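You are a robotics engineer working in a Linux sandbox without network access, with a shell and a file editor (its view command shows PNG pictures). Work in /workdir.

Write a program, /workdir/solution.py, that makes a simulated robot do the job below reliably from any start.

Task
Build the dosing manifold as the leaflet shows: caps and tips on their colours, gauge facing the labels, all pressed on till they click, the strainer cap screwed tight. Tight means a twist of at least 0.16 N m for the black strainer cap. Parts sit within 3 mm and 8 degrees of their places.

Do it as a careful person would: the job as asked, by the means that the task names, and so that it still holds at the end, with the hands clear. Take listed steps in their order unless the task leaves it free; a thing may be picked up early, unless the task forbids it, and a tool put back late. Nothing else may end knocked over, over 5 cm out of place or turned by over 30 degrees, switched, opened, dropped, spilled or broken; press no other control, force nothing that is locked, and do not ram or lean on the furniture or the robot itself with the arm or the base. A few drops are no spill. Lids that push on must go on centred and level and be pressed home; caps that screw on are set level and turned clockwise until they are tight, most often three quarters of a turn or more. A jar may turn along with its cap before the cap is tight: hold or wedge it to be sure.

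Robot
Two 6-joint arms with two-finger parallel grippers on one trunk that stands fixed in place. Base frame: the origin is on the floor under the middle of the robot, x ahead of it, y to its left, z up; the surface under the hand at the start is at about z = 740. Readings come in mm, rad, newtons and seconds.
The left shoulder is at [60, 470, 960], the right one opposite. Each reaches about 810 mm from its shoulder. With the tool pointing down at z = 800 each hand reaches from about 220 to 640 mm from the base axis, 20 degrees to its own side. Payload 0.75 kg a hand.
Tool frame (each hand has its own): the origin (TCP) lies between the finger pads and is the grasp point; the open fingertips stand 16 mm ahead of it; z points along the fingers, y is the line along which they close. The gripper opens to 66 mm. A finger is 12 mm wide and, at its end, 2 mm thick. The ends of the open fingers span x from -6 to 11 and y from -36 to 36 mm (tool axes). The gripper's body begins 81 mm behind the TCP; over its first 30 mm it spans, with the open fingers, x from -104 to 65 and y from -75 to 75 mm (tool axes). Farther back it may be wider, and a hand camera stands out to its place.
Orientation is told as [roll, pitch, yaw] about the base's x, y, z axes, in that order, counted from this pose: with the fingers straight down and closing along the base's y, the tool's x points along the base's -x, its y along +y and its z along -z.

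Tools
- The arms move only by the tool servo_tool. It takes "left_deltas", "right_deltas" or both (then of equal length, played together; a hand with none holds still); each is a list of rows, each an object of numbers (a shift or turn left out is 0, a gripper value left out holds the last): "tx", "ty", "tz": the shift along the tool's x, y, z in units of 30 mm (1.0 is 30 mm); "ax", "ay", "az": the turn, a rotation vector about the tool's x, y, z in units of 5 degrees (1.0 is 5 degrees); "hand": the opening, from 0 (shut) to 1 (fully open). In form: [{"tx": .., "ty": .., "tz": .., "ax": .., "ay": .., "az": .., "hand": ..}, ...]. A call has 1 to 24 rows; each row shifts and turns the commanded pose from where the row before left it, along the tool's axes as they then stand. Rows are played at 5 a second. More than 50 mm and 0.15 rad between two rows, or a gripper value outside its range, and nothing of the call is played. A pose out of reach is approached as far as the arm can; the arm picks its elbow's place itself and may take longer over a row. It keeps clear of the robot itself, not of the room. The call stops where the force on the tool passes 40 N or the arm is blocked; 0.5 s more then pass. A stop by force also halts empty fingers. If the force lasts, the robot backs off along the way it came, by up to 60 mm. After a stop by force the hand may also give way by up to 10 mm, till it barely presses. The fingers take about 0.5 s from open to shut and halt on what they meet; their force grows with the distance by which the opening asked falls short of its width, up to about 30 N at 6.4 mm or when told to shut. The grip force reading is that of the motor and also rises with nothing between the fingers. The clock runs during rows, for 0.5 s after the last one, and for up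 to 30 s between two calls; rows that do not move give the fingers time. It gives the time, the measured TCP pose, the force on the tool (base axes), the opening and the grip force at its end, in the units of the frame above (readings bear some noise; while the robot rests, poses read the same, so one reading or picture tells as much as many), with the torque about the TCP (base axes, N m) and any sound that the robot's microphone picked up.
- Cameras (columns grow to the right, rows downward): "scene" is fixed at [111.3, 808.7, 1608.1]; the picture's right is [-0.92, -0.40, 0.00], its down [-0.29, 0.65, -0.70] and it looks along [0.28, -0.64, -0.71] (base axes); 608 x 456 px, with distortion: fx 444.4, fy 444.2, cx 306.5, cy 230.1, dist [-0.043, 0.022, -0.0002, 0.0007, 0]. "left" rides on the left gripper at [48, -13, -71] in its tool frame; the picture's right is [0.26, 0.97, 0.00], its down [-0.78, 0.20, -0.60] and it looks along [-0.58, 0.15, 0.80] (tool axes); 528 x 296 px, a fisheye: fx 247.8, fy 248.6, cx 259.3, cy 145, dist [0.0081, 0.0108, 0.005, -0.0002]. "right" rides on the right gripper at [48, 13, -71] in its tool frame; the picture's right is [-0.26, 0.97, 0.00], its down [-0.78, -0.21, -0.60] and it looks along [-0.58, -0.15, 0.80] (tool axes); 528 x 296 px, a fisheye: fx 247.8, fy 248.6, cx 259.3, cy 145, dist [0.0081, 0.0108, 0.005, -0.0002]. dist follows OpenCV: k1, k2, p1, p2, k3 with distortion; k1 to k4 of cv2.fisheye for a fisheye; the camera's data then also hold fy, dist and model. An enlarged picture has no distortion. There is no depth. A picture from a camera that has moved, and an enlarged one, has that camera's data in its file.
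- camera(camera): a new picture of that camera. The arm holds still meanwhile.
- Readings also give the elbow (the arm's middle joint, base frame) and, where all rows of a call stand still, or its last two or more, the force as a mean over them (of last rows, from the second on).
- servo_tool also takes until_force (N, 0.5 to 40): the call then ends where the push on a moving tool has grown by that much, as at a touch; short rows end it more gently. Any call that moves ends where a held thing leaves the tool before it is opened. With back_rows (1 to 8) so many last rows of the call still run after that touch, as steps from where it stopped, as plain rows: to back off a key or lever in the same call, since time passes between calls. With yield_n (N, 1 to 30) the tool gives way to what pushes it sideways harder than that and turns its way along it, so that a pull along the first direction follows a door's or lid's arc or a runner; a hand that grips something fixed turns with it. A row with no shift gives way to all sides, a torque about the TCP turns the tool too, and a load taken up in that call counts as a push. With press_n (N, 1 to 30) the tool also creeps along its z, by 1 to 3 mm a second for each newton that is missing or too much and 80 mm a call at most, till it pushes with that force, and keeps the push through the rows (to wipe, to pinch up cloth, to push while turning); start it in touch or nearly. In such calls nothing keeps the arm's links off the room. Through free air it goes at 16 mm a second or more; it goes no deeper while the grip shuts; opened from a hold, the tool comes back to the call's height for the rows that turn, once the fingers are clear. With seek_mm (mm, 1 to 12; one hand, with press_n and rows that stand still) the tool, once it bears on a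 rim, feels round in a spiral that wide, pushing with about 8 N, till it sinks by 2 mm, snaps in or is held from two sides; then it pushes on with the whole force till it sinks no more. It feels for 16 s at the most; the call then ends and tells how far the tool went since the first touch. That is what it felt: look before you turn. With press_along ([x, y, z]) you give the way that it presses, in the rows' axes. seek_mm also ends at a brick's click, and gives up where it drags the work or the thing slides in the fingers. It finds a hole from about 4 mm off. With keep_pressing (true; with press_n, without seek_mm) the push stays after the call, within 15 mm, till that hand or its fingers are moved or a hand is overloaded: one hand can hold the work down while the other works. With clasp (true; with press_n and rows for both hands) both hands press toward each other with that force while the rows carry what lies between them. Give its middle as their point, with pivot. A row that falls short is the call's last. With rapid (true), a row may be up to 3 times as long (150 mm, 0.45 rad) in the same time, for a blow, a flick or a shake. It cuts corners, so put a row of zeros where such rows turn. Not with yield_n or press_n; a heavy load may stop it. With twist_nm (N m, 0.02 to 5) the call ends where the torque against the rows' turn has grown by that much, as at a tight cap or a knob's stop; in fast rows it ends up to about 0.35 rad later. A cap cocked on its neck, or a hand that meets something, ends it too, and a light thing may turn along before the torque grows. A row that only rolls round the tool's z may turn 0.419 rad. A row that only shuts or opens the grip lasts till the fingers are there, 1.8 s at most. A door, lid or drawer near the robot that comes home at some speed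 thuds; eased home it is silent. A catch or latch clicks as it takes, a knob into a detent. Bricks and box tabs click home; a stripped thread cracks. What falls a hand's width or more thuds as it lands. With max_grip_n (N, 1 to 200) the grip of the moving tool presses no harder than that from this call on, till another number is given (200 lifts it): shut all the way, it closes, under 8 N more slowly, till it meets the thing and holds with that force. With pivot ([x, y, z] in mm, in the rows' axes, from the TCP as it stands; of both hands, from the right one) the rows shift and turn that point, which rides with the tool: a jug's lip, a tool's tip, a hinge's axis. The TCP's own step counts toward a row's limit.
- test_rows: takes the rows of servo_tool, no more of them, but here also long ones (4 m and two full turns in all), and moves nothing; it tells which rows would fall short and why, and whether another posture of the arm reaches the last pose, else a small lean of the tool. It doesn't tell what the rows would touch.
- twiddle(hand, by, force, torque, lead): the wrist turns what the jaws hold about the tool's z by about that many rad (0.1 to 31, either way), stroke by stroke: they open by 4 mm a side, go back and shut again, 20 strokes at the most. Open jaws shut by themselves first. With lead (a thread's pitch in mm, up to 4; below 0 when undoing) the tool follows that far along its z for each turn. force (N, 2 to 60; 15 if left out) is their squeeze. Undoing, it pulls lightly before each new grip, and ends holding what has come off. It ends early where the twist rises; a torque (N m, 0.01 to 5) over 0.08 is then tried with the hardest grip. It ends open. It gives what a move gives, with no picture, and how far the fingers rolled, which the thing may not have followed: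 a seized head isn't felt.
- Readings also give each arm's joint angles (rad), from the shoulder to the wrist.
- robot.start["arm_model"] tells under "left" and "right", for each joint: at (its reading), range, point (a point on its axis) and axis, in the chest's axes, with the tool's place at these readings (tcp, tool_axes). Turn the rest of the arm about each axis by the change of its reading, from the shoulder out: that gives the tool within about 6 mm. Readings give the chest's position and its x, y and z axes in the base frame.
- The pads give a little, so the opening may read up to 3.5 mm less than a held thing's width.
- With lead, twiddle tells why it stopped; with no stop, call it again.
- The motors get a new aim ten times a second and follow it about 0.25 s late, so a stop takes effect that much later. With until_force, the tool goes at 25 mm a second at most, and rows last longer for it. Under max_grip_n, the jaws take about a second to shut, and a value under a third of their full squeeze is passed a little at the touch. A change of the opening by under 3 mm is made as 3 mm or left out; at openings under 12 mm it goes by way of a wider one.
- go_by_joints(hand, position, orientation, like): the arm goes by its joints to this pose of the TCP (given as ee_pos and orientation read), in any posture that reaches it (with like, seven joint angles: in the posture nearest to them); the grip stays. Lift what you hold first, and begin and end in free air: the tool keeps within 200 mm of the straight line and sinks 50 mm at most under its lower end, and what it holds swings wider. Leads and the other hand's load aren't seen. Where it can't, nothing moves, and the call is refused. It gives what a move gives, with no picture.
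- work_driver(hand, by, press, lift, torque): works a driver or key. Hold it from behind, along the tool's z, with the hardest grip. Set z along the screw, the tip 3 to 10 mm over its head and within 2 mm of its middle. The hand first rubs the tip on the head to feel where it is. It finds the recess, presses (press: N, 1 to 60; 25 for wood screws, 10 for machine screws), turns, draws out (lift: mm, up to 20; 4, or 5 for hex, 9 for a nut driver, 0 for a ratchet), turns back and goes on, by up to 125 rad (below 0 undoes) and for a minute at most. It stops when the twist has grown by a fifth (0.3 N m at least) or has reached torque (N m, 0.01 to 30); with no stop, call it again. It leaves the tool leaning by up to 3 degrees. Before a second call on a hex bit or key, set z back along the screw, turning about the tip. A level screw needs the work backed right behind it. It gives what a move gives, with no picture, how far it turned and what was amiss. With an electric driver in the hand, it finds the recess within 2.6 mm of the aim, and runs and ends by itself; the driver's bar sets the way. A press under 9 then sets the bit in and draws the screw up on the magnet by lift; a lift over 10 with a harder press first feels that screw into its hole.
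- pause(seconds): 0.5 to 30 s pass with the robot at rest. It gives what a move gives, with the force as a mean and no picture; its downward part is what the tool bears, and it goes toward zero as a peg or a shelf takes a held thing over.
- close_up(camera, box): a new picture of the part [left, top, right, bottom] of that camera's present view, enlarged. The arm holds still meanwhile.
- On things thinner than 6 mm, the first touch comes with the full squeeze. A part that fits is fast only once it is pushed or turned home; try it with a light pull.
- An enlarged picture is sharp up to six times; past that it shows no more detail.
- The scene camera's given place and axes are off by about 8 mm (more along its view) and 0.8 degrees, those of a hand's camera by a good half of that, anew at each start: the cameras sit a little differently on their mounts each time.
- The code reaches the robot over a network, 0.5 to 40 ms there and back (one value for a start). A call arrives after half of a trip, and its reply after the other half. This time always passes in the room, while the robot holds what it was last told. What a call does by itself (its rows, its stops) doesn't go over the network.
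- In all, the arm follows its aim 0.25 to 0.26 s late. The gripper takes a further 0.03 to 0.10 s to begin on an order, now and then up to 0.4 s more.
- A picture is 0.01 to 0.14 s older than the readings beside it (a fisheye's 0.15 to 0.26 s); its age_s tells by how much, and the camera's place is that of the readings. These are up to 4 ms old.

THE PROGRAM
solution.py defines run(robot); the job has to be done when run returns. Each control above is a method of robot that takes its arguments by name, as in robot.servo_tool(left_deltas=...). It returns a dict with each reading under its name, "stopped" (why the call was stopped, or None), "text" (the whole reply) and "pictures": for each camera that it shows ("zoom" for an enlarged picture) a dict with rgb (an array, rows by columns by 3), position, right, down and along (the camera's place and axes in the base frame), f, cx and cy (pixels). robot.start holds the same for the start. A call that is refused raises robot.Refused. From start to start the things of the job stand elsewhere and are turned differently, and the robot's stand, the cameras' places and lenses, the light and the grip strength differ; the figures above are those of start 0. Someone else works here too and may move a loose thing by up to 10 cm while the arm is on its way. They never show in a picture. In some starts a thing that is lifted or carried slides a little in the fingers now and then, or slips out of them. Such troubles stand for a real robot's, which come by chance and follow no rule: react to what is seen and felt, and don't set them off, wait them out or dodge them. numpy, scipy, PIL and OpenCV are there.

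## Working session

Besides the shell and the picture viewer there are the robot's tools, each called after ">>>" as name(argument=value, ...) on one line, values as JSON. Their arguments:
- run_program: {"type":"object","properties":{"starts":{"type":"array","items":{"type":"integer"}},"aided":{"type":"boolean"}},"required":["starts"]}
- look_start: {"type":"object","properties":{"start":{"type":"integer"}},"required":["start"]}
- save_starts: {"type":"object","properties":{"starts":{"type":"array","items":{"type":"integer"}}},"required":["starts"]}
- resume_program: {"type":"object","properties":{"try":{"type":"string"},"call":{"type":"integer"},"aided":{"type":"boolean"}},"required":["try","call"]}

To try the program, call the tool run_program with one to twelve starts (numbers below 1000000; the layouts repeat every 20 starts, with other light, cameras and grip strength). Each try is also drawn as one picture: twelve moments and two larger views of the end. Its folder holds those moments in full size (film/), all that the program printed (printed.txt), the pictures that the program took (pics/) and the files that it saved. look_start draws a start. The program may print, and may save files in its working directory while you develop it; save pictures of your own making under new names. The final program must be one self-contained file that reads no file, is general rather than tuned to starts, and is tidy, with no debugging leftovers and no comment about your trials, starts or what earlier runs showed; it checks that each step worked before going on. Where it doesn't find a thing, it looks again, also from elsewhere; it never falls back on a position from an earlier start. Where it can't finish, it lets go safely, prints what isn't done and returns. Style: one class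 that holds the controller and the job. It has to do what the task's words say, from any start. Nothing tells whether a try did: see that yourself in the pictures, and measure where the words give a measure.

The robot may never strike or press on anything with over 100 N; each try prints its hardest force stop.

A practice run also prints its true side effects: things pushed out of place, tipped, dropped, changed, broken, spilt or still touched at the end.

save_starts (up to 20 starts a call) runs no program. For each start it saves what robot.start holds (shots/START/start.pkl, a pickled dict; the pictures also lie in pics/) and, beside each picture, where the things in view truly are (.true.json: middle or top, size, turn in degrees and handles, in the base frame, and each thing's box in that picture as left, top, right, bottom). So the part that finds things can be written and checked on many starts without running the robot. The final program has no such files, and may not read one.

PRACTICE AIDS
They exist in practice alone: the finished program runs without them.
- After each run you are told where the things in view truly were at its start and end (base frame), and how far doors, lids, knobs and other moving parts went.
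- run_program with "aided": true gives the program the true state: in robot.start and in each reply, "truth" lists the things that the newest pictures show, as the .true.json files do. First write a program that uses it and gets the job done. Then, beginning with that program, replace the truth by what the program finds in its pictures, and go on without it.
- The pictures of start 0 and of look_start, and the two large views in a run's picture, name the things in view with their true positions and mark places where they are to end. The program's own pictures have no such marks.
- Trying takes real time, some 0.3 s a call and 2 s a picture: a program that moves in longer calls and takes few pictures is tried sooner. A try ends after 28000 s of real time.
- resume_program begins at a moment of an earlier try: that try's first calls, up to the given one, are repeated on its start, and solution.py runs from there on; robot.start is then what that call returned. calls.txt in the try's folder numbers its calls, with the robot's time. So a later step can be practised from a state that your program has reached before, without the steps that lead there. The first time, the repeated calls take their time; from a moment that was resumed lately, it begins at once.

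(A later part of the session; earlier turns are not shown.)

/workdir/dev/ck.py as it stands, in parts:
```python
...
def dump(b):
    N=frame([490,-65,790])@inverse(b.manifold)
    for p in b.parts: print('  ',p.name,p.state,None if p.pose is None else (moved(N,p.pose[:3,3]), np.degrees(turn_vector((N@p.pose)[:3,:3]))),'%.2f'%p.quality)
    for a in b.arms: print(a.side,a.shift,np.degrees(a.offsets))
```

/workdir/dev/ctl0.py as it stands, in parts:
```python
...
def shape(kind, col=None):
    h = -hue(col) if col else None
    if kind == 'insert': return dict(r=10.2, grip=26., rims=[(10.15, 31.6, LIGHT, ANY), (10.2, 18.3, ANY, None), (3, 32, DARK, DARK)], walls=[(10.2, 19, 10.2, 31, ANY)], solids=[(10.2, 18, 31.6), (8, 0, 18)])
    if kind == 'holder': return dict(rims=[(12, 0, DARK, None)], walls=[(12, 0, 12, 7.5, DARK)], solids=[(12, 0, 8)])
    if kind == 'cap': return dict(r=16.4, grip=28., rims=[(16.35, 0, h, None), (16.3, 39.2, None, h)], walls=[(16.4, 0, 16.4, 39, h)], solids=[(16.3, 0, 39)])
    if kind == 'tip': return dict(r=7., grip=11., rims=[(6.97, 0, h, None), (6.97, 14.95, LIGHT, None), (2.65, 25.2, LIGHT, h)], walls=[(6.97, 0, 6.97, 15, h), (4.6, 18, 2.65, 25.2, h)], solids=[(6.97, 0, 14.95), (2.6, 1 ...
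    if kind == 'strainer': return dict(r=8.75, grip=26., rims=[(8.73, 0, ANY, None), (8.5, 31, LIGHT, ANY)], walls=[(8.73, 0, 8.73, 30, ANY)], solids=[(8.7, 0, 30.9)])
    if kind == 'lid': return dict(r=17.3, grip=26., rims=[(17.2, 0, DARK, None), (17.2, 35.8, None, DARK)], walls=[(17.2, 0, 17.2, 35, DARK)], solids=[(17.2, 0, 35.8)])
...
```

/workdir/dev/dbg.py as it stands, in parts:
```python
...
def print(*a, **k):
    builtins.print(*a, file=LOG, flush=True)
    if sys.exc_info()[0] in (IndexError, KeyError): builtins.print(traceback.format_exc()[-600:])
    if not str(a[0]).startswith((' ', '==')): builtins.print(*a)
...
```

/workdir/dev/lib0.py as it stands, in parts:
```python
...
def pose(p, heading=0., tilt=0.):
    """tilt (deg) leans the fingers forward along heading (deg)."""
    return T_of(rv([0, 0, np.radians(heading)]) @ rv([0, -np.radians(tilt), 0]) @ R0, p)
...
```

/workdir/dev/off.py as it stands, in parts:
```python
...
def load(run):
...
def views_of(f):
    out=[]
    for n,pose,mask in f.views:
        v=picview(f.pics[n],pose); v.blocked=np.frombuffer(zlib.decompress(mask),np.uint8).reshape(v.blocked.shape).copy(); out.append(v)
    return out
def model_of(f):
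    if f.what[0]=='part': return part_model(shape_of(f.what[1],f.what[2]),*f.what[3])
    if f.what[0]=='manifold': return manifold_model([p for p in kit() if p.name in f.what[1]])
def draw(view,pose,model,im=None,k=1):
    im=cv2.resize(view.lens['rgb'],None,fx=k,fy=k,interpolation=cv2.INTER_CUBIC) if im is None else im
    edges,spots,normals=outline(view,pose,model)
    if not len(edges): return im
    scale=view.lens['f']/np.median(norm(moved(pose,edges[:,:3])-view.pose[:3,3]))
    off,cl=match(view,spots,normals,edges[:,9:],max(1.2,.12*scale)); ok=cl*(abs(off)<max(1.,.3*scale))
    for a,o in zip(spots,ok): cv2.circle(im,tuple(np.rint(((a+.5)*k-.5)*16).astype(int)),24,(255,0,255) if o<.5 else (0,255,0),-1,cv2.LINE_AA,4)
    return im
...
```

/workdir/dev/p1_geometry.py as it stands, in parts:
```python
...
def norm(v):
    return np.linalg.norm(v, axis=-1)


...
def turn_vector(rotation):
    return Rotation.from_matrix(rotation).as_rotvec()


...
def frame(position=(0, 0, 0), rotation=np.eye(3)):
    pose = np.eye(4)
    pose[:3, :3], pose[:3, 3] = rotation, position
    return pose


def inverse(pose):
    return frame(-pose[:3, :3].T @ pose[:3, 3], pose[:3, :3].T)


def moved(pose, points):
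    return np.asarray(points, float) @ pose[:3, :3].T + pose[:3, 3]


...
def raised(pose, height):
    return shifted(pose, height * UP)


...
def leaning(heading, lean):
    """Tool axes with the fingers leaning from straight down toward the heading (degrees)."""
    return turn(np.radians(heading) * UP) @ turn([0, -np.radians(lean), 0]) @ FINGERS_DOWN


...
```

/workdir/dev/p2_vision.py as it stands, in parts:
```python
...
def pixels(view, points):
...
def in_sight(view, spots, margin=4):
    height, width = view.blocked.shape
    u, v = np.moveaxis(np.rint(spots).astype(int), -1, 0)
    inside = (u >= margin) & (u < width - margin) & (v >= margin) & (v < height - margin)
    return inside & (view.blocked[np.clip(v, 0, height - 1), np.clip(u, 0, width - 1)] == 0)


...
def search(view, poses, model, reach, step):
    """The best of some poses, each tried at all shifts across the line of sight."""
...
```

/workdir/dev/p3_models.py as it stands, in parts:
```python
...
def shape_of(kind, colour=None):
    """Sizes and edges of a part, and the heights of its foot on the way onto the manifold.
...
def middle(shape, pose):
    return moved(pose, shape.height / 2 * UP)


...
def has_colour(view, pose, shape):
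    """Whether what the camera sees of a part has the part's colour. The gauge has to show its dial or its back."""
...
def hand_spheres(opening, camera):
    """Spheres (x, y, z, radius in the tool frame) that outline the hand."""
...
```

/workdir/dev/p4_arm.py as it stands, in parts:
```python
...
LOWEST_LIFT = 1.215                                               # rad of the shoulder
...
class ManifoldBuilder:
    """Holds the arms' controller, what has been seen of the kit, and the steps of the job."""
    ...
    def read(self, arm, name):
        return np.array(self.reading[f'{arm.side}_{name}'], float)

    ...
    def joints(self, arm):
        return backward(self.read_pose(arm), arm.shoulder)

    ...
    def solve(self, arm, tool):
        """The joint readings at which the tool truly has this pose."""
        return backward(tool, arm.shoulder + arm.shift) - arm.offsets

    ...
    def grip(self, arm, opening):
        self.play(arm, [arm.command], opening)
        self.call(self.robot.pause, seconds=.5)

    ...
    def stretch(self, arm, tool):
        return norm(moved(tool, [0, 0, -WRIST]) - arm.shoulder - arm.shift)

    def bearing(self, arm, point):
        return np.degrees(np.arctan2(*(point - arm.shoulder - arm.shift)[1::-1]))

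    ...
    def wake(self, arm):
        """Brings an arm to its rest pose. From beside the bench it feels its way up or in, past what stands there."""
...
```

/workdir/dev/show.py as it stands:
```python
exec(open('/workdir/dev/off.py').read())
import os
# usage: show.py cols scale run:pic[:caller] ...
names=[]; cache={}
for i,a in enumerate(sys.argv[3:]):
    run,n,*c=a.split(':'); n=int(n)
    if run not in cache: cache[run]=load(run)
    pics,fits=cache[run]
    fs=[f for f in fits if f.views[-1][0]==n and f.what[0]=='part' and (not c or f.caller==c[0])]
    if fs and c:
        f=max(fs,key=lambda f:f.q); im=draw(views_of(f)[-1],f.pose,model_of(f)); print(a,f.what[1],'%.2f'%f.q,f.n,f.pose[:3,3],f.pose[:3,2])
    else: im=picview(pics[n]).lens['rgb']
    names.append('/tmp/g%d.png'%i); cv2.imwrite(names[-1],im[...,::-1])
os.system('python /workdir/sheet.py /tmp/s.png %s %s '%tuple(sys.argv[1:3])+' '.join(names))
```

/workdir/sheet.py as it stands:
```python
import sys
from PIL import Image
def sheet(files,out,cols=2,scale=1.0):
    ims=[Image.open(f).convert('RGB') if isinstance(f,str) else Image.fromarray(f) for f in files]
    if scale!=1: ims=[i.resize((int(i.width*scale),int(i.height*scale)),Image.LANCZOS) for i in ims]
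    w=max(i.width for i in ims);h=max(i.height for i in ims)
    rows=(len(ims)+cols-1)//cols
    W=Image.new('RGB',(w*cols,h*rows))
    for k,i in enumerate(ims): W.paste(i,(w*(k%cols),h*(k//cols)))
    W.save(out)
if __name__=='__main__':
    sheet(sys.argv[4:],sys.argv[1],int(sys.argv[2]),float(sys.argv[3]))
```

```bash
cd /workdir/runs; grep -A30 "^== strainer cap left lean -42" 035_start1057/log.txt | cut -c1-190 | head -36; echo ....; grep -A24 "^== strainer left lean -66" 035_start50/log.txt | cut -c1-170; echo ....; grep -A32 "^== strainer cap left lean -42" 035_start1079/log.txt | cut -c1-170 | grep -v "^    move"; echo ...; grep -A22 -m2 "^== insert for the green socket right lean -36" 035_start51/log.txt | cut -c1-150 | tail -22
```

```text
== strainer cap left lean -42 [288.6  19.8 760.8] [265.0   0.2 750.0] t 1837 axis [ 0.8  0.6 -0.0] -> [0.0 0.0 1.0] cpu 0
    move 1862 l d 182  err [-0.1 -0.6 -2.8] F [-9.2  8.4  2.4] w 50.0  
    move 1864 l d 67  err [-1.2  0.3  0.3] F [-7.2  6.8  5.0] w 50.0  
      fit see_resting lid [325] q 0.78 117 d [-0.2 -0.0  0.5]
      fit see_resting lid [325] q 0.57 116 d [-0.9 -1.2  0.0]
    move 1867 l d 37  err [ 0.6 -0.0 -0.0] F [-6.0  6.6  4.9] w 50.0  
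      fit see_resting lid [326] q 0.61 114 d [-1.9 -1.3 -0.7]
      fit see_resting lid [326] q 0.53 113 d [-0.6 -1.0 -2.0]
    move 1869 l d 23  err [ 0.5 -1.0 -0.0] F [-6.2  6.7  5.3] w 50.0  
    move 1870 l d 1  err [-1.5  1.9 -2.2] F [ 10.5 -11.1  -9.5] w 50.0  
    move 1872 l d 3  err [ 0.6  0.4 -0.4] F [-0.4 -1.0 -8.0] w 50.0  
      fit see_resting lid [327] q 0.78 110 d [ 0.3 -0.2  0.5]
      fit see_resting lid [327] q 0.67 106 d [ 0.8  1.3 -2.7]
    move 1874 l d 3  err [-0.9  1.1 -1.6] F [ 5.3 -6.7 -8.8] w 50.0  
    move 1875 l d 2  err [-0.8  0.4 -0.9] F [-4.4  4.4  2.2] w 50.0  
    move 1876 l d 1  err [-0.7  0.3 -0.8] F [-4.0  3.6  1.8] w 50.0  
    move 1878 l d 1  err [ 0.1 -0.5 -0.3] F [-7.6  6.6  4.2] w 50.0  
      fit see_resting lid [328] q 0.74 110 d [ 0.3 -1.0  0.1]
      fit see_resting lid [328] q 0.63 109 d [ 0.0 -1.0 -0.9]
    move 1882 l d 25  err [-0.5  0.2 -1.5] F [  8.5 -10.2  -9.9] w 34.0  [-0.4 -0.2 24.1]
      fit see_held lid [329] q 0.65 85 d [1.1 0.3 0.2]
      fit see_held lid [329] q 0.83 95 d [-0.8 -0.9  0.2]
      fit see_held lid [329] q 0.68 90 d [-1.0 -0.3 -0.3]
      fit see_held lid [329] q 0.57 65 d [0.8 1.1 0.2]
      fit see_held lid [329] q 0.63 88 d [ 0.2  0.3 -0.1]
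      fit see_held lid [329] q 0.59 69 d [ 1.0  0.7 -0.1]
    move 1898 l d 121  err [ 0.7 -1.1  1.8] F [-3.1 21.4 -1.2] w 34.0  [ -8.2  -8.7 113.1]
    move 1900 l d 87  err [-0.7 -0.3 27.3] F [ 0.3 -1.6  4.3] w 34.0 ["left hand out of reach, approached as far as the arm can: row 6 (row 6: the arm would meet the robot's body; short by 1
      fit see_held lid [330] q 0.81 74 d [-0.4 -1.2 -1.4]
    move 1901 l d 49  err [-8.7 -6.0 45.8] F [-1.3 14.9  2.0] w 34.0 ["left hand out of reach, approached as far as the arm can: row 3 (row 3: the arm would meet the robot's body; short by 5
    move 1903 l d 11 push 0.5 err [-5.3  3.5  6.5] F [ 0.1  1.6 -5.0] w 34.0  [-4.8  4.0 52.7]
....
== strainer left lean -66 [438.4  85.2 759.4] [369.9  -4.9 759.1] t 2158 axis [-0.8  0.6 -0.1] -> [-1.0  0.0  0.0] cpu 0
    move 2184 r d 280  err [-2.7  2.4 -0.1] F [ 8.3  6.1 -0.2] w 65.9  
    move 2187 l d 226  err [ 0.8 -1.1  1.9] F [-3.3  4.7  3.3] w 32.0  
    move 2189 l d 55  err [-1.5  0.1 -0.2] F [ 0.7 -1.3  4.4] w 32.0  
      fit see_resting strainer [373] q 0.31 72 d [0.2 0.4 0.8]
      fit see_resting strainer [373] q 0.22 100 d [ 3.6 -2.1 -1.3]
    move 2191 l d 1  err [-0.3  1.1 -1.7] F [ 7.6 -7.5 -7.5] w 32.0  
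  CHECKPOINT 908 strainer
  LOCATE strainer True [434.8  89.7 759.8]
    move 2195 l d 172  err [ 0.3 -0.7  0.4] F [-9.6 12.0 -3.9] w 65.9  
      fit fit_manifold  [374, 375] q 0.86 550 d [ 0.8 -0.5 -0.2]
    move 2221 l d 89  err [-0.6  0.1 -1.5] F [ 10.4 -12.2   2.0] w 65.9  
      fit fit_manifold  [376, 377] q 0.00 0 d [0.0 0.0 0.0]
      fit fit_manifold  [376, 377] q 0.00 0 d [0.0 0.0 0.0]
    move 2246 l d 146  err [-1.3  0.3  0.1] F [ 8.3 -6.3  0.0] w 65.9  
    move 2250 r d 295  err [-0.4 -1.9 -1.8] F [-11.5 -18.0  -5.8] w 65.9  
      fit fit_manifold  [378, 379] q 0.90 1134 d [0.0 0.2 0.0]
    move 2274 r d 292  err [0.6 1.7 0.6] F [ 8.7  6.6 -0.7] w 65.9  
    move 2278 l d 221  err [0.8 0.7 0.7] F [-6.1 10.9 -3.9] w 65.9  
      fit fit_manifold  [380, 381] q 0.82 525 d [-0.1 -0.4 -0.3]
    move 2303 l d 160  err [-1.2 -0.6 -0.9] F [-13.0  13.1  -4.7] w 65.9  
      fit fit_manifold  [382, 383] q 0.85 731 d [-0.3  0.6  0.2]
    move 2329 l d 256  err [-0.2  0.9  0.8] F [ 8.2 -5.9  0.2] w 65.9  
    move 2332 r d 224  err [ 0.6 -1.7  0.7] F [-13.3 -11.6  -5.0] w 65.9  
      fit fit_manifold  [384, 385] q 0.93 812 d [ 0.2 -0.6 -0.2]
....
== strainer cap left lean -42 [545.2 284.0 767.1] [335.0   5.7 750.0] t 1845 axis [ 0.1  1.0 -0.1] -> [0.0 0.0 1.0] cpu 0
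      fit see_resting lid [388] q 0.58 117 d [-0.1  0.2  0.2]
      fit see_resting lid [388] q 0.57 116 d [-0.4 -0.4 -1.3]
      fit see_resting lid [389] q 0.65 115 d [-0.1  1.5  0.5]
      fit see_resting lid [389] q 0.59 115 d [-0.6 -1.3  0.5]
      fit see_resting lid [390] q 0.59 107 d [-0.0 -0.9 -0.1]
      fit see_resting lid [390] q 0.64 112 d [ 0.7  0.6 -0.6]
  CHECKPOINT 1026 strainer cap
== strainer cap left lean 54 [547.8 282.1 755.4] [335.0   5.7 750.0] t 1876 axis [-0.0 -1.0  0.0] -> [0.0 0.0 1.0] cpu 0
      fit see_resting lid [392] q 0.33 98 d [-0.8  0.5 -2.7]
      fit see_resting lid [392] q 0.28 131 d [-0.4 -0.4  2.4]
Setback with the strainer cap: the left arm was stopped: stopped in row 2 (left hand): the force on the tool passed its limit at 40 N (the readings are from after the sto
  CHECKPOINT 1032 strainer cap
  LOCATE strainer cap True [579.3 262.9 756.8]
      fit fit_manifold  [393, 394] q 0.00 0 d [0.0 0.0 0.0]
      fit fit_manifold  [393, 394] q 0.00 0 d [0.0 0.0 0.0]
      fit fit_manifold  [395, 396] q 0.00 0 d [0.0 0.0 0.0]
      fit fit_manifold  [395, 396] q 0.00 0 d [0.0 0.0 0.0]
...
    move 2115 r d 217  err [-0.3  2.3 -2.7] F [-12.1 -12.0   1.1] w 33.8  
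    move 2118 r d 96  err [-0.8 -1.2 -1.1] F [-14.6 -15.3   5.0] w 33.8  
      fit see_resting insert [338] q 0.31 94 d [-2.9  2.7  2.2]
      fit see_resting insert [338] q 0.23 185 d [ 0.6 -0.4 -0.6]
    move 2120 r d 1  err [-0.7 -2.2 -1.8] F [ 7.7  8.0 -6.9] w 33.8  
  CHECKPOINT 829 insert for the green socket
  LOCATE insert for the green socket True [ 627.9 -194.6  760.0]
    move 2126 r d 178  err [ 0.3 -0.8  0.3] F [-18.5 -11.1  -5.2] w 65.7  
      fit fit_manifold  [339, 340] q 0.82 217 d [-0.8 -0.4  1.0]
    move 2154 r d 68  err [ 0.5 -2.7  0.7] F [-18.7 -12.7  -4.6] w 65.7  
      fit fit_manifold  [341, 342] q 0.85 340 d [ 0.2 -0.8 -0.1]
    move 2181 r d 137  err [1.1 1.1 6.3] F [-7.2 -2.8 -7.4] w 65.7  
      fit fit_manifold  [343, 344] q 0.00 0 d [0.0 0.0 0.0]
      fit fit_manifold  [343, 344] q 0.00 0 d [0.0 0.0 0.0]
    move 2208 r d 125  err [ 0.6  0.2 -2.3] F [17.8 13.1  2.6] w 65.7  
      fit fit_manifold  [345, 346] q 0.89 694 d [-1.1 -0.3 -0.5]
    move 2226 r d 125  err [-1.9  2.3 -3.2] F [-18.1  -8.4  -3.7] w 65.7  
      fit fit_manifold  [347, 348] q 0.00 0 d [0.0 0.0 0.0]
      fit fit_manifold  [347, 348] q 0.00 0 d [0.0 0.0 0.0]
    move 2247 r d 152  err [ 2.1 -1.1  0.1] F [ 3.9  3.7 -4.2] w 65.7  
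      fit fit_manifold  [349, 350] q 0.93 886 d [-0.2 -0.2 -0.0]
    move 2266 r d 164  err [-0.7  0.6 -1.5] F [14.6  6.8  1.3] w 65.7  
```

```bash
cd /workdir/dev; cat > t_probe.py <<'E'
import re
def rows_to(a, b):
    step = inverse(a) @ b
    v = np.r_[step[:3, 3] / 30, np.degrees(turn_vector(step[:3, :3])) / 5].round(6)
    return dict(zip(('tx', 'ty', 'tz', 'ax', 'ay', 'az'), v.tolist()))
def run(robot):
    b = ManifoldBuilder(robot)
    for arm in b.arms: b.wake(arm)
    rng = np.random.default_rng(1); out = []
    for arm in b.arms: b.grip(arm, 48)
    while len(out) < 700:
        arm = b.arms[len(out) % 2]
        p = np.array([rng.uniform(190, 400), -arm.sign * rng.uniform(-250, 120), 735])
        heading, lean = b.bearing(arm, p) + rng.uniform(-100, 100), rng.uniform(-30, 75)
        goal = frame(p, leaning(heading, lean)); joints = b.solve(arm, goal)
        if joints[1] > LOWEST_LIFT or joints[4] > 2.1 or joints[4] * np.cos(joints[3]) < .25 or not 230 < b.stretch(arm, goal) < 590 or b.stretch(arm, raised(goal, 130)) > 590: continue
        if p[0] - 200 * max(goal[0, 2], 0) > 290: continue
        rows = [rows_to(arm.command, raised(goal, 130)), rows_to(raised(goal, 130), goal)]
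        t = robot.test_rows(**{arm.side + '_deltas': rows})['text']
        out.append((arm.sign, goal, t))
    pickle.dump(out, open('probe.pkl', 'wb'))
E
./mk.sh p1_geometry.py p2_vision.py p3_models.py p4_arm.py p5_job.py dbg.py t_probe.py
```

```text
(no output)
```

>>> run_program(starts=[47])

```text
start 47: the program ran to its end; ended at 45 s after 708 calls; force stops 0; side effects: none; picture: runs/037_start47/film.png
truly, at the start (base frame, mm): white venturi insert middle [615.0, 205.0, 766.0], turned -90.0 degrees; white venturi insert middle [615.0, 140.0, 766.0], turned -90.0 degrees; white venturi insert middle [615.0, -270.0, 766.0], turned -90.0 degrees; white venturi insert middle [615.0, -335.0, 766.0], turned -90.0 degrees; steel mesh strainer middle [625.0, 60.0, 766.0], turned -90.0 degrees; red valve cap middle [450.0, -275.0, 770.0], turned -90.0 degrees; red metering tip middle [525.0, 220.0, 763.0], turned -90.0 degrees; yellow valve cap middle [450.0, 145.0, 770.0], turned -90.0 degrees; yellow metering tip middle [525.0, -350.0, 763.0], turned -90.0 degrees; blue valve cap middle [450.0, -350.0, 770.0], turned -90.0 degrees; blue metering tip middle [525.0, 150.0, 763.0], turned -90.0 degrees; green valve cap middle [450.0, 220.0, 770.0], turned -90.0 degrees; green metering tip middle [525.0, -280.0, 763.0], turned -90.0 degrees; black strainer cap middle [625.0, -65.0, 769.0], turned -90.0 degrees; pressure gauge middle [625.0, -185.0, 784.0], turned -90.0 degrees; manifold block middle [490.0, -62.0, 780.0], turned -90.0 degrees
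truly, at the end (base frame, mm): white venturi insert middle [615.0, 205.0, 766.0], turned -90.0 degrees; white venturi insert middle [615.0, 140.0, 766.0], turned -90.0 degrees; white venturi insert middle [615.0, -270.0, 766.0], turned -90.0 degrees; white venturi insert middle [615.0, -335.0, 766.0], turned -90.0 degrees; steel mesh strainer middle [625.0, 60.0, 766.0], turned -90.0 degrees; red valve cap middle [450.0, -275.0, 770.0], turned -90.0 degrees; red metering tip middle [525.0, 220.0, 763.0], turned -90.0 degrees; yellow valve cap middle [450.0, 145.0, 770.0], turned -90.0 degrees; yellow metering tip middle [525.0, -350.0, 763.0], turned -90.0 degrees; blue valve cap middle [450.0, -350.0, 770.0], turned -90.0 degrees; blue metering tip middle [525.0, 150.0, 763.0], turned -90.0 degrees; green valve cap middle [450.0, 220.0, 770.0], turned -90.0 degrees; green metering tip middle [525.0, -280.0, 763.0], turned -90.0 degrees; black strainer cap middle [625.0, -65.0, 769.0], turned -90.0 degrees; pressure gauge middle [625.0, -185.0, 784.0], turned -90.0 degrees; teal work t-shirt middle [561.0, 394.0, 786.0], its own corners (two of the hem, then the upper outer ends) [[604.0, 492.0, 742.0], [585.0, 460.0, 741.0], [521.0, 490.0, 770.0], [536.0, 490.0, 744.0]], the middle of its top edge [539.0, 335.0, 819.0], 12% lying open
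```

```bash
cd /workdir/dev; cat > st.py <<'E'
exec(open('off.py').read())
import re
from scipy.optimize import minimize
D=pickle.load(open('/workdir/runs/037_start47/probe.pkl','rb'))
rows=[]
import collections; kinds=collections.Counter()
for sign,goal,t in D:
    m=re.search(r"row 2 \(row 2: (.*?); short by ([\d.]+) mm",t)
    kinds[re.sub(r'[\d.\-]+','#',t)[:90]]+=1
    if 'every row' in t: rows.append((goal,0.))
    elif m and 'meet' in m[1] and 'row 1' not in t: rows.append((goal,float(m[2])))
print(kinds.most_common(6)); print(len(rows),sum(s>0 for g,s in rows))
cam=np.array([48,13,-71.])
def spheres(wr):
    s=hand_spheres(48,cam)
    return np.vstack([s,[(0,0,z,wr) for z in (-130,-165,-200)]])
def needed(goal,X,Z,wr,m):
    s=spheres(wr); p=moved(goal,s[:,:3]); r=s[:,3]+m; dx=np.maximum(p[:,0]-X,0)
    ok=dx<r
    return max(0,(Z+np.sqrt(np.maximum(r*r-dx*dx,0))-p[:,2])[ok].max()) if ok.any() else 0
best=[]
for X in (165,172,180):
  for Z in (760,775,790,805):
    for wr in (30,45):
      for m in (5,15,25):
        e=np.array([needed(g,X,Z,wr,m)-s for g,s in rows[:300]]); best.append((np.abs(e).mean(),X,Z,wr,m,(e<-5).mean(),(e>15).mean()))
for b in sorted(best)[:8]: print(np.round(b,2))
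pickle.dump(rows,open('/tmp/rows.pkl','wb'))
E
python st.py; python show.py 3 0.6 035_start1079:388:see_resting 035_start1079:390:see_resting 035_start50:371:detect 035_start50:373 035_start51:338:see_resting 035_start50:279:detect
```

```text
[('every row is in reach', 377), ("right hand would fall short: row # (row #: the arm would meet the robot's body; short by #", 166), ("left hand would fall short: row # (row #: the arm would meet the robot's body; short by # ", 154), ("left hand would fall short: row #, # (row #: the arm would meet the robot's body; short by", 2), ('right hand would fall short: row # (row #: joint # at its end (# is at the shoulder); shor', 1)]
697 320
[  7.33 172.   805.    30.    15.     0.32   0.07]
[  7.4  172.   805.    45.    15.     0.31   0.08]
[  7.78 165.   805.    30.    25.     0.16   0.12]
[  8.05 165.   805.    45.    25.     0.15   0.14]
[  8.79 165.   805.    45.    15.     0.39   0.03]
[  8.99 165.   805.    30.    15.     0.4    0.03]
[  9.5  180.   805.    45.     5.     0.39   0.05]
[  9.56 180.   805.    30.     5.     0.4    0.04]
035_start1079:388:see_resting lid 0.58 117 [569.67 239.94 763.72] [ 0.07  1.   -0.06]
035_start1079:390:see_resting lid 0.64 112 [579.96 281.86 756.53] [-0.03 -1.    0.01]
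035_start50:371:detect strainer 0.92 63 [ 534.12 -164.05  754.5 ] [0.79 0.55 0.27]
035_start51:338:see_resting insert 0.31 94 [ 635.71 -195.08  749.34] [-0.73  0.67  0.14]
035_start50:279:detect cap 0.88 100 [522.84 190.94 766.97] [-0.43 -0.9   0.01]
```

View /tmp/s.png

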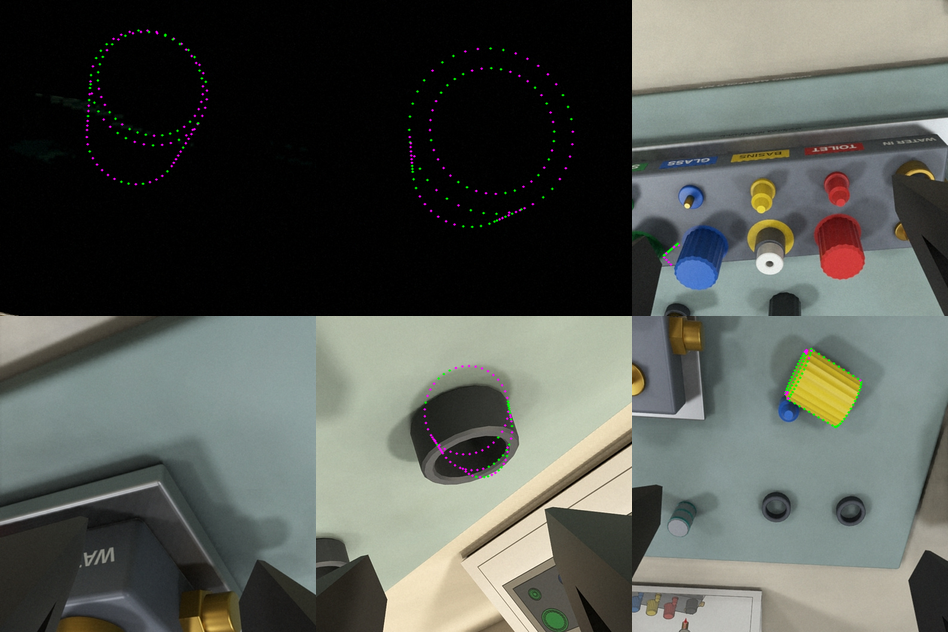

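```bash
cd /workdir/dev; cat > st2.py <<'E'
exec(open('off.py').read())
from scipy.optimize import minimize, differential_evolution
rows=pickle.load(open('/tmp/rows.pkl','rb'))
G=np.array([g for g,s in rows]); S=np.array([s for g,s in rows])
s0=hand_spheres(48,np.array([48,0,-71.]))
def world(s): return np.einsum('nij,kj->nki',G[:,:3,:3],s[:,:3])+G[:,None,:3,3]
P0=world(s0)
def needed(P,r,X,Z):
    dx=np.maximum(P[...,0]-X,0); return np.maximum(np.where(dx<r,Z+np.sqrt(np.maximum(r*r-dx*dx,0))-P[...,2],0).max(1),0)
def err(v):
    X,Z,m,wz,wr=v
    return np.maximum(needed(P0,s0[:,3]+m,X,Z),needed(world(np.array([[0,0,wz]])),np.array([wr]),X,Z))-S
for w in (1,10):
    r=differential_evolution(lambda v:(lambda e:np.mean(np.where(e<0,-w*e,e)))(err(v)),[(150,210),(780,860),(0,30),(-220,-110),(10,70)],maxiter=25,popsize=8,seed=0)
    e=err(r.x); print(w,r.x,np.percentile(e,[0,1,5,25,50,75,95,99]))
e=err([180,820,12,-150,0]); print(np.percentile(e,[0,1,5,25,50,75,95,99]))
e=err([185,825,15,-150,0]); print(np.percentile(e,[0,1,5,25,50,75,95,99]))
E
python st2.py
cat > h3.py <<'E'
exec(open('/workdir/dev/off.py').read())
names=[]
for run,kind,true,rng in (('035_start50','strainer',(349,82,749),(370,600)),('035_start51','insert',(580,-103,759),(70,500))):
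    pics,fits=load(run); sh=shape_of(kind)
    M=[f for f in fits if f.what[0]=='manifold' and f.caller=='fit_manifold' and f.q>.7][-1].start
    W=M@inverse(frame([490,-65,790])); p=moved(W,true); k=0
    for n in pics:
        if not rng[0]<n<rng[1]: continue
        fs=[f for f in fits if f.caller=='detect' and f.views[0][0]==n and f.what[1]==kind]
        if not fs: continue
        v=views_of(fs[0])[0]
        if in_sight(v,pixels(v,p[None]),20).all():
            near=[f for f in fs if norm(middle(sh,f.pose)-p)<20]
            print(run,n,len(fs),'dist %.0f'%norm(p-v.pose[:3,3]),[('%.2f'%f.q,f.n,bool(has_colour(v,f.pose,sh))) for f in sorted(near,key=lambda f:-f.q)[:3]])
            if k<4:
                k+=1; im=draw(v,max(near,key=lambda f:f.q).pose,model_of(max(near,key=lambda f:f.q))) if near else v.lens['rgb']
                u,w=np.clip(pixels(v,p),70,np.array(im.shape[1::-1])-70).astype(int)
                names.append('/tmp/g%d.png'%len(names)); cv2.imwrite(names[-1],cv2.resize(im[w-70:w+70,u-70:u+70,::-1],None,fx=2,fy=2))
import os; os.system('python /workdir/sheet.py /tmp/s.png 4 1 '+' '.join(names))
E
python h3.py
```

```text
1 [ 177.43  826.74    2.84 -175.66   52.26] [-102.    -13.04   -9.34   -1.41    0.      0.28   20.79   57.69]
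10 [ 169.43  825.48   14.43 -174.25   65.76] [-8.81 -1.57  0.    0.    1.02 11.27 38.38 68.29]
[-66.   -20.2   -5.44   0.     0.95  13.79  46.76 102.52]
[-66.   -18.08   0.     0.    12.63  33.6   74.06 117.28]
035_start50 375 24 dist 308 []
035_start50 377 22 dist 315 []
035_start50 379 18 dist 320 []
035_start50 381 29 dist 332 []
035_start50 393 22 dist 307 []
035_start50 395 23 dist 316 []
035_start50 397 14 dist 321 []
035_start50 399 32 dist 332 []
035_start51 71 39 dist 387 []
035_start51 75 29 dist 359 []
035_start51 77 20 dist 355 []
035_start51 83 16 dist 324 []
035_start51 89 17 dist 406 [('0.56', 43, True)]
035_start51 91 7 dist 423 []
035_start51 101 14 dist 315 []
035_start51 103 23 dist 371 []
035_start51 145 14 dist 415 []
035_start51 147 26 dist 338 []
035_start51 151 37 dist 385 []
035_start51 340 14 dist 315 []
035_start51 342 24 dist 299 []
035_start51 346 14 dist 341 []
035_start51 350 16 dist 340 []
035_start51 354 25 dist 387 []
035_start51 358 14 dist 318 []
035_start51 360 33 dist 298 []
035_start51 364 10 dist 343 []
035_start51 374 4 dist 425 []
035_start51 384 19 dist 316 []
035_start51 386 24 dist 368 []
035_start51 414 33 dist 340 []
035_start51 418 32 dist 386 []
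035_start51 438 2 dist 421 []
035_start51 448 20 dist 317 []
035_start51 450 32 dist 368 []
035_start51 478 35 dist 340 []
035_start51 482 21 dist 384 []
```

View /tmp/s.png

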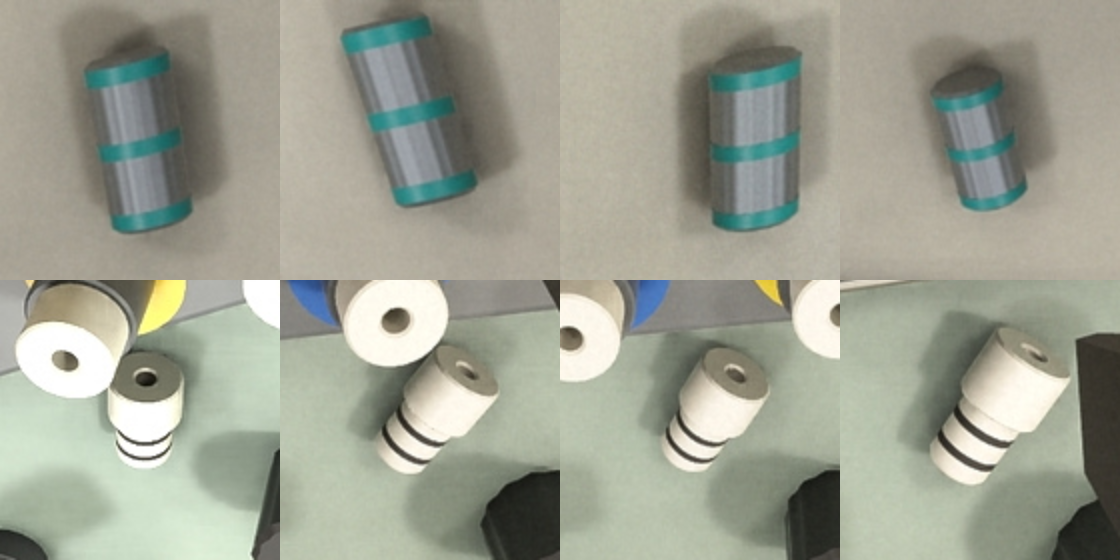

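```bash
cd /workdir/dev; cat pl.py mc1.py mc2.py; cat fp.py
```

```text
import os,sys,pickle,time; os.chdir('/tmp')
exec(''.join(open('/workdir/dev/'+f).read() for f in ('p1_geometry.py','p2_vision.py','p3_models.py','p4_arm.py','p5_job.py')))
np.set_printoptions(linewidth=200,suppress=True,precision=1)
st=pickle.load(open('/workdir/shots/0/start.pkl','rb'))
spots = [(615, 205), (615, 140), (615, -270), (615, -335), (450, -275), (450, 145), (450, -350), (450, 220), (525, 220), (525, -350), (525, 150), (525, -280), (625, 60), (625, -65), (625, -185)]
def fresh(k=0):
    b=ManifoldBuilder(Record(start=st,Refused=Exception))
    b.manifold = frame([490, -65, 790]); b.spots = [frame([x, y, 750]) for x in (350, 330, 310) for y in (0, 20, -20, 40, -40)]
    for part, xy in zip(b.parts, spots): part.pose = frame([*xy, 750]); part.quality = .7
    b.holders = [(*part.pose[:2, 3], part.shape.holder[0], 750 + part.shape.holder[1]) for part in b.parts if part.shape.holder]
    for part in b.parts[:k]: part.state='home'; part.pose=b.station(part,part.shape.seat)
    return b,b.parts[k]
def legs(b,part):
    out=[]
    for _ in range(5):
        try: arm,hold,site=b.plan(part)
        except LookupError as e: return out+['FAIL']
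        out.append('%s%.0f%s'%(arm.side[0],np.degrees(np.arctan2(-hold[0,2],-hold[2,2])),'' if upright(site) else 'L'))
        if site[2,3]>789: return out
        part.pose=raised(site,-10)
    return out+['LOOP']
if __name__=='__main__':
    for k in range(15):
        b,part=fresh(k); t=time.time(); print(part.name,legs(b,part),'%.1f'%(time.time()-t))
exec(open('/workdir/dev/pl.py').read().split("if __name__")[0])
rng=np.random.default_rng(int(sys.argv[1]))
def free(b,part,xy,r):
    if (abs(xy-[490,-65])<BLOCK_HALF_SIZE+r+3).all(): return False
    ob=b.obstacles(part)
    return (norm(ob[:,:2]-xy)-ob[:,2]).min()>r+3
for k in range(15):
    res=[]
    for t in range(10):
        b,part=fresh(k)
        while True:
            a=rng.uniform(0,6.283); xy=part.pose[:2,3]+rng.uniform(50,100)*np.array([np.cos(a),np.sin(a)])
            if free(b,part,xy,part.shape.radius) and xy[0]<700: break
        part.pose=frame([*xy,750],turn(rng.uniform(-.3,.3)*UP))
        t0=time.time(); l=legs(b,part)
        res.append(('%d,%d:'%tuple(xy) if l[-1] in('FAIL','LOOP') else '')+'>'.join(l))
    print(part.name,' '.join(res),flush=True)
exec(open('/workdir/dev/pl.py').read().split("if __name__")[0])
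rng=np.random.default_rng(int(sys.argv[1]))
for k in (0,3,4,7,8,11,12,13,14):
    res=[];t0=time.time()
    for t in range(8):
        b,part=fresh(k)
        while True:
            s=rng.uniform(0,1); xy=part.pose[:2,3]*s+(1-s)*b.station(part)[:2,3]+rng.normal(0,40,2)
            r=np.hypot(part.shape.radius,part.shape.height/2)
            ob=b.obstacles(part)
            if not (abs(xy-[490,-65])<BLOCK_HALF_SIZE+r).all() and (norm(ob[:,:2]-xy)-ob[:,2]).min()>r: break
        tilt=180 if t==7 and part.shape.round else rng.choice([90,-90])
        part.pose=shifted(resting(part.shape,rng.uniform(0,360),tilt),[*xy,750])
        ax=part.pose[:3,2].copy()
        l=legs(b,part)
        res.append(('%d,%d,%s:'%(*xy,ax) if l[-1] in('FAIL','LOOP') else '')+'>'.join(l))
    print(part.name,'%.0f'%(time.time()-t0),' | '.join(res),flush=True)
exec(open('/workdir/dev/off.py').read())
import os,re,collections
spots = [(615, 205), (615, 140), (615, -270), (615, -335), (450, -275), (450, 145), (450, -350), (450, 220), (525, 220), (525, -350), (525, 150), (525, -280), (625, 60), (625, -65), (625, -185)]
K=kit(); true=collections.defaultdict(list); rest=collections.defaultdict(list)
for run in sorted(glob.glob('/workdir/runs/'+sys.argv[1])):
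    run=os.path.basename(run); pics,fits=load(run)
    M=[f for f in fits if f.what[0]=='manifold' and f.caller=='fit_manifold' and f.q>.7][-1].start
    N=frame([490,-65,790])@inverse(M); seen=set()
    for f in best_per_picture([f for f in fits if f.caller=='see_resting']): rest[f.what[1]].append(f.q)
    for f in fits:
        if f.caller!='detect' or f.q<.6: continue
        sh=shape_of(f.what[1],f.what[2]); p=moved(N,f.pose[:3,3])
        key=(f.views[0][0],f.what[1:3],tuple(np.rint(p[:2]/20)))
        ok=[s for s,k in zip(spots,K) if k.shape.kind==sh.kind and k.shape.colour==sh.colour]+[(350,0)]
        good=norm(np.array(ok)-p[:2]).min()<25
        e=part_model(sh,f.pose,sh.holder)(moved(inverse(f.pose),f.views[0][1][:3,3]))
        q=f.q*min(1,f.n/len(e)/.85)
        if q<.6 or key in seen or good and sh.round: continue
        v=views_of(f)[0]
        if not has_colour(v,f.pose,sh): continue
        seen.add(key)
        s=unit(moved(inverse(f.pose@DIAL),v.pose[:3,3]))[2]
        if good: true[sh.kind].append((round(q,2),f.n,round(s,2)))
        else: print(run,f.views[0][0],f.what[1:3],'%.2f'%q,f.n,p,'s %.2f'%s if not sh.round else '')
g=np.array(true['gauge']); print('true gauge q,n,s',np.percentile(g,[0,5,25,50],axis=0))
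for k,v in rest.items(): print(k,len(v),np.sort(v)[:8],np.percentile(v,[5,50]))
```

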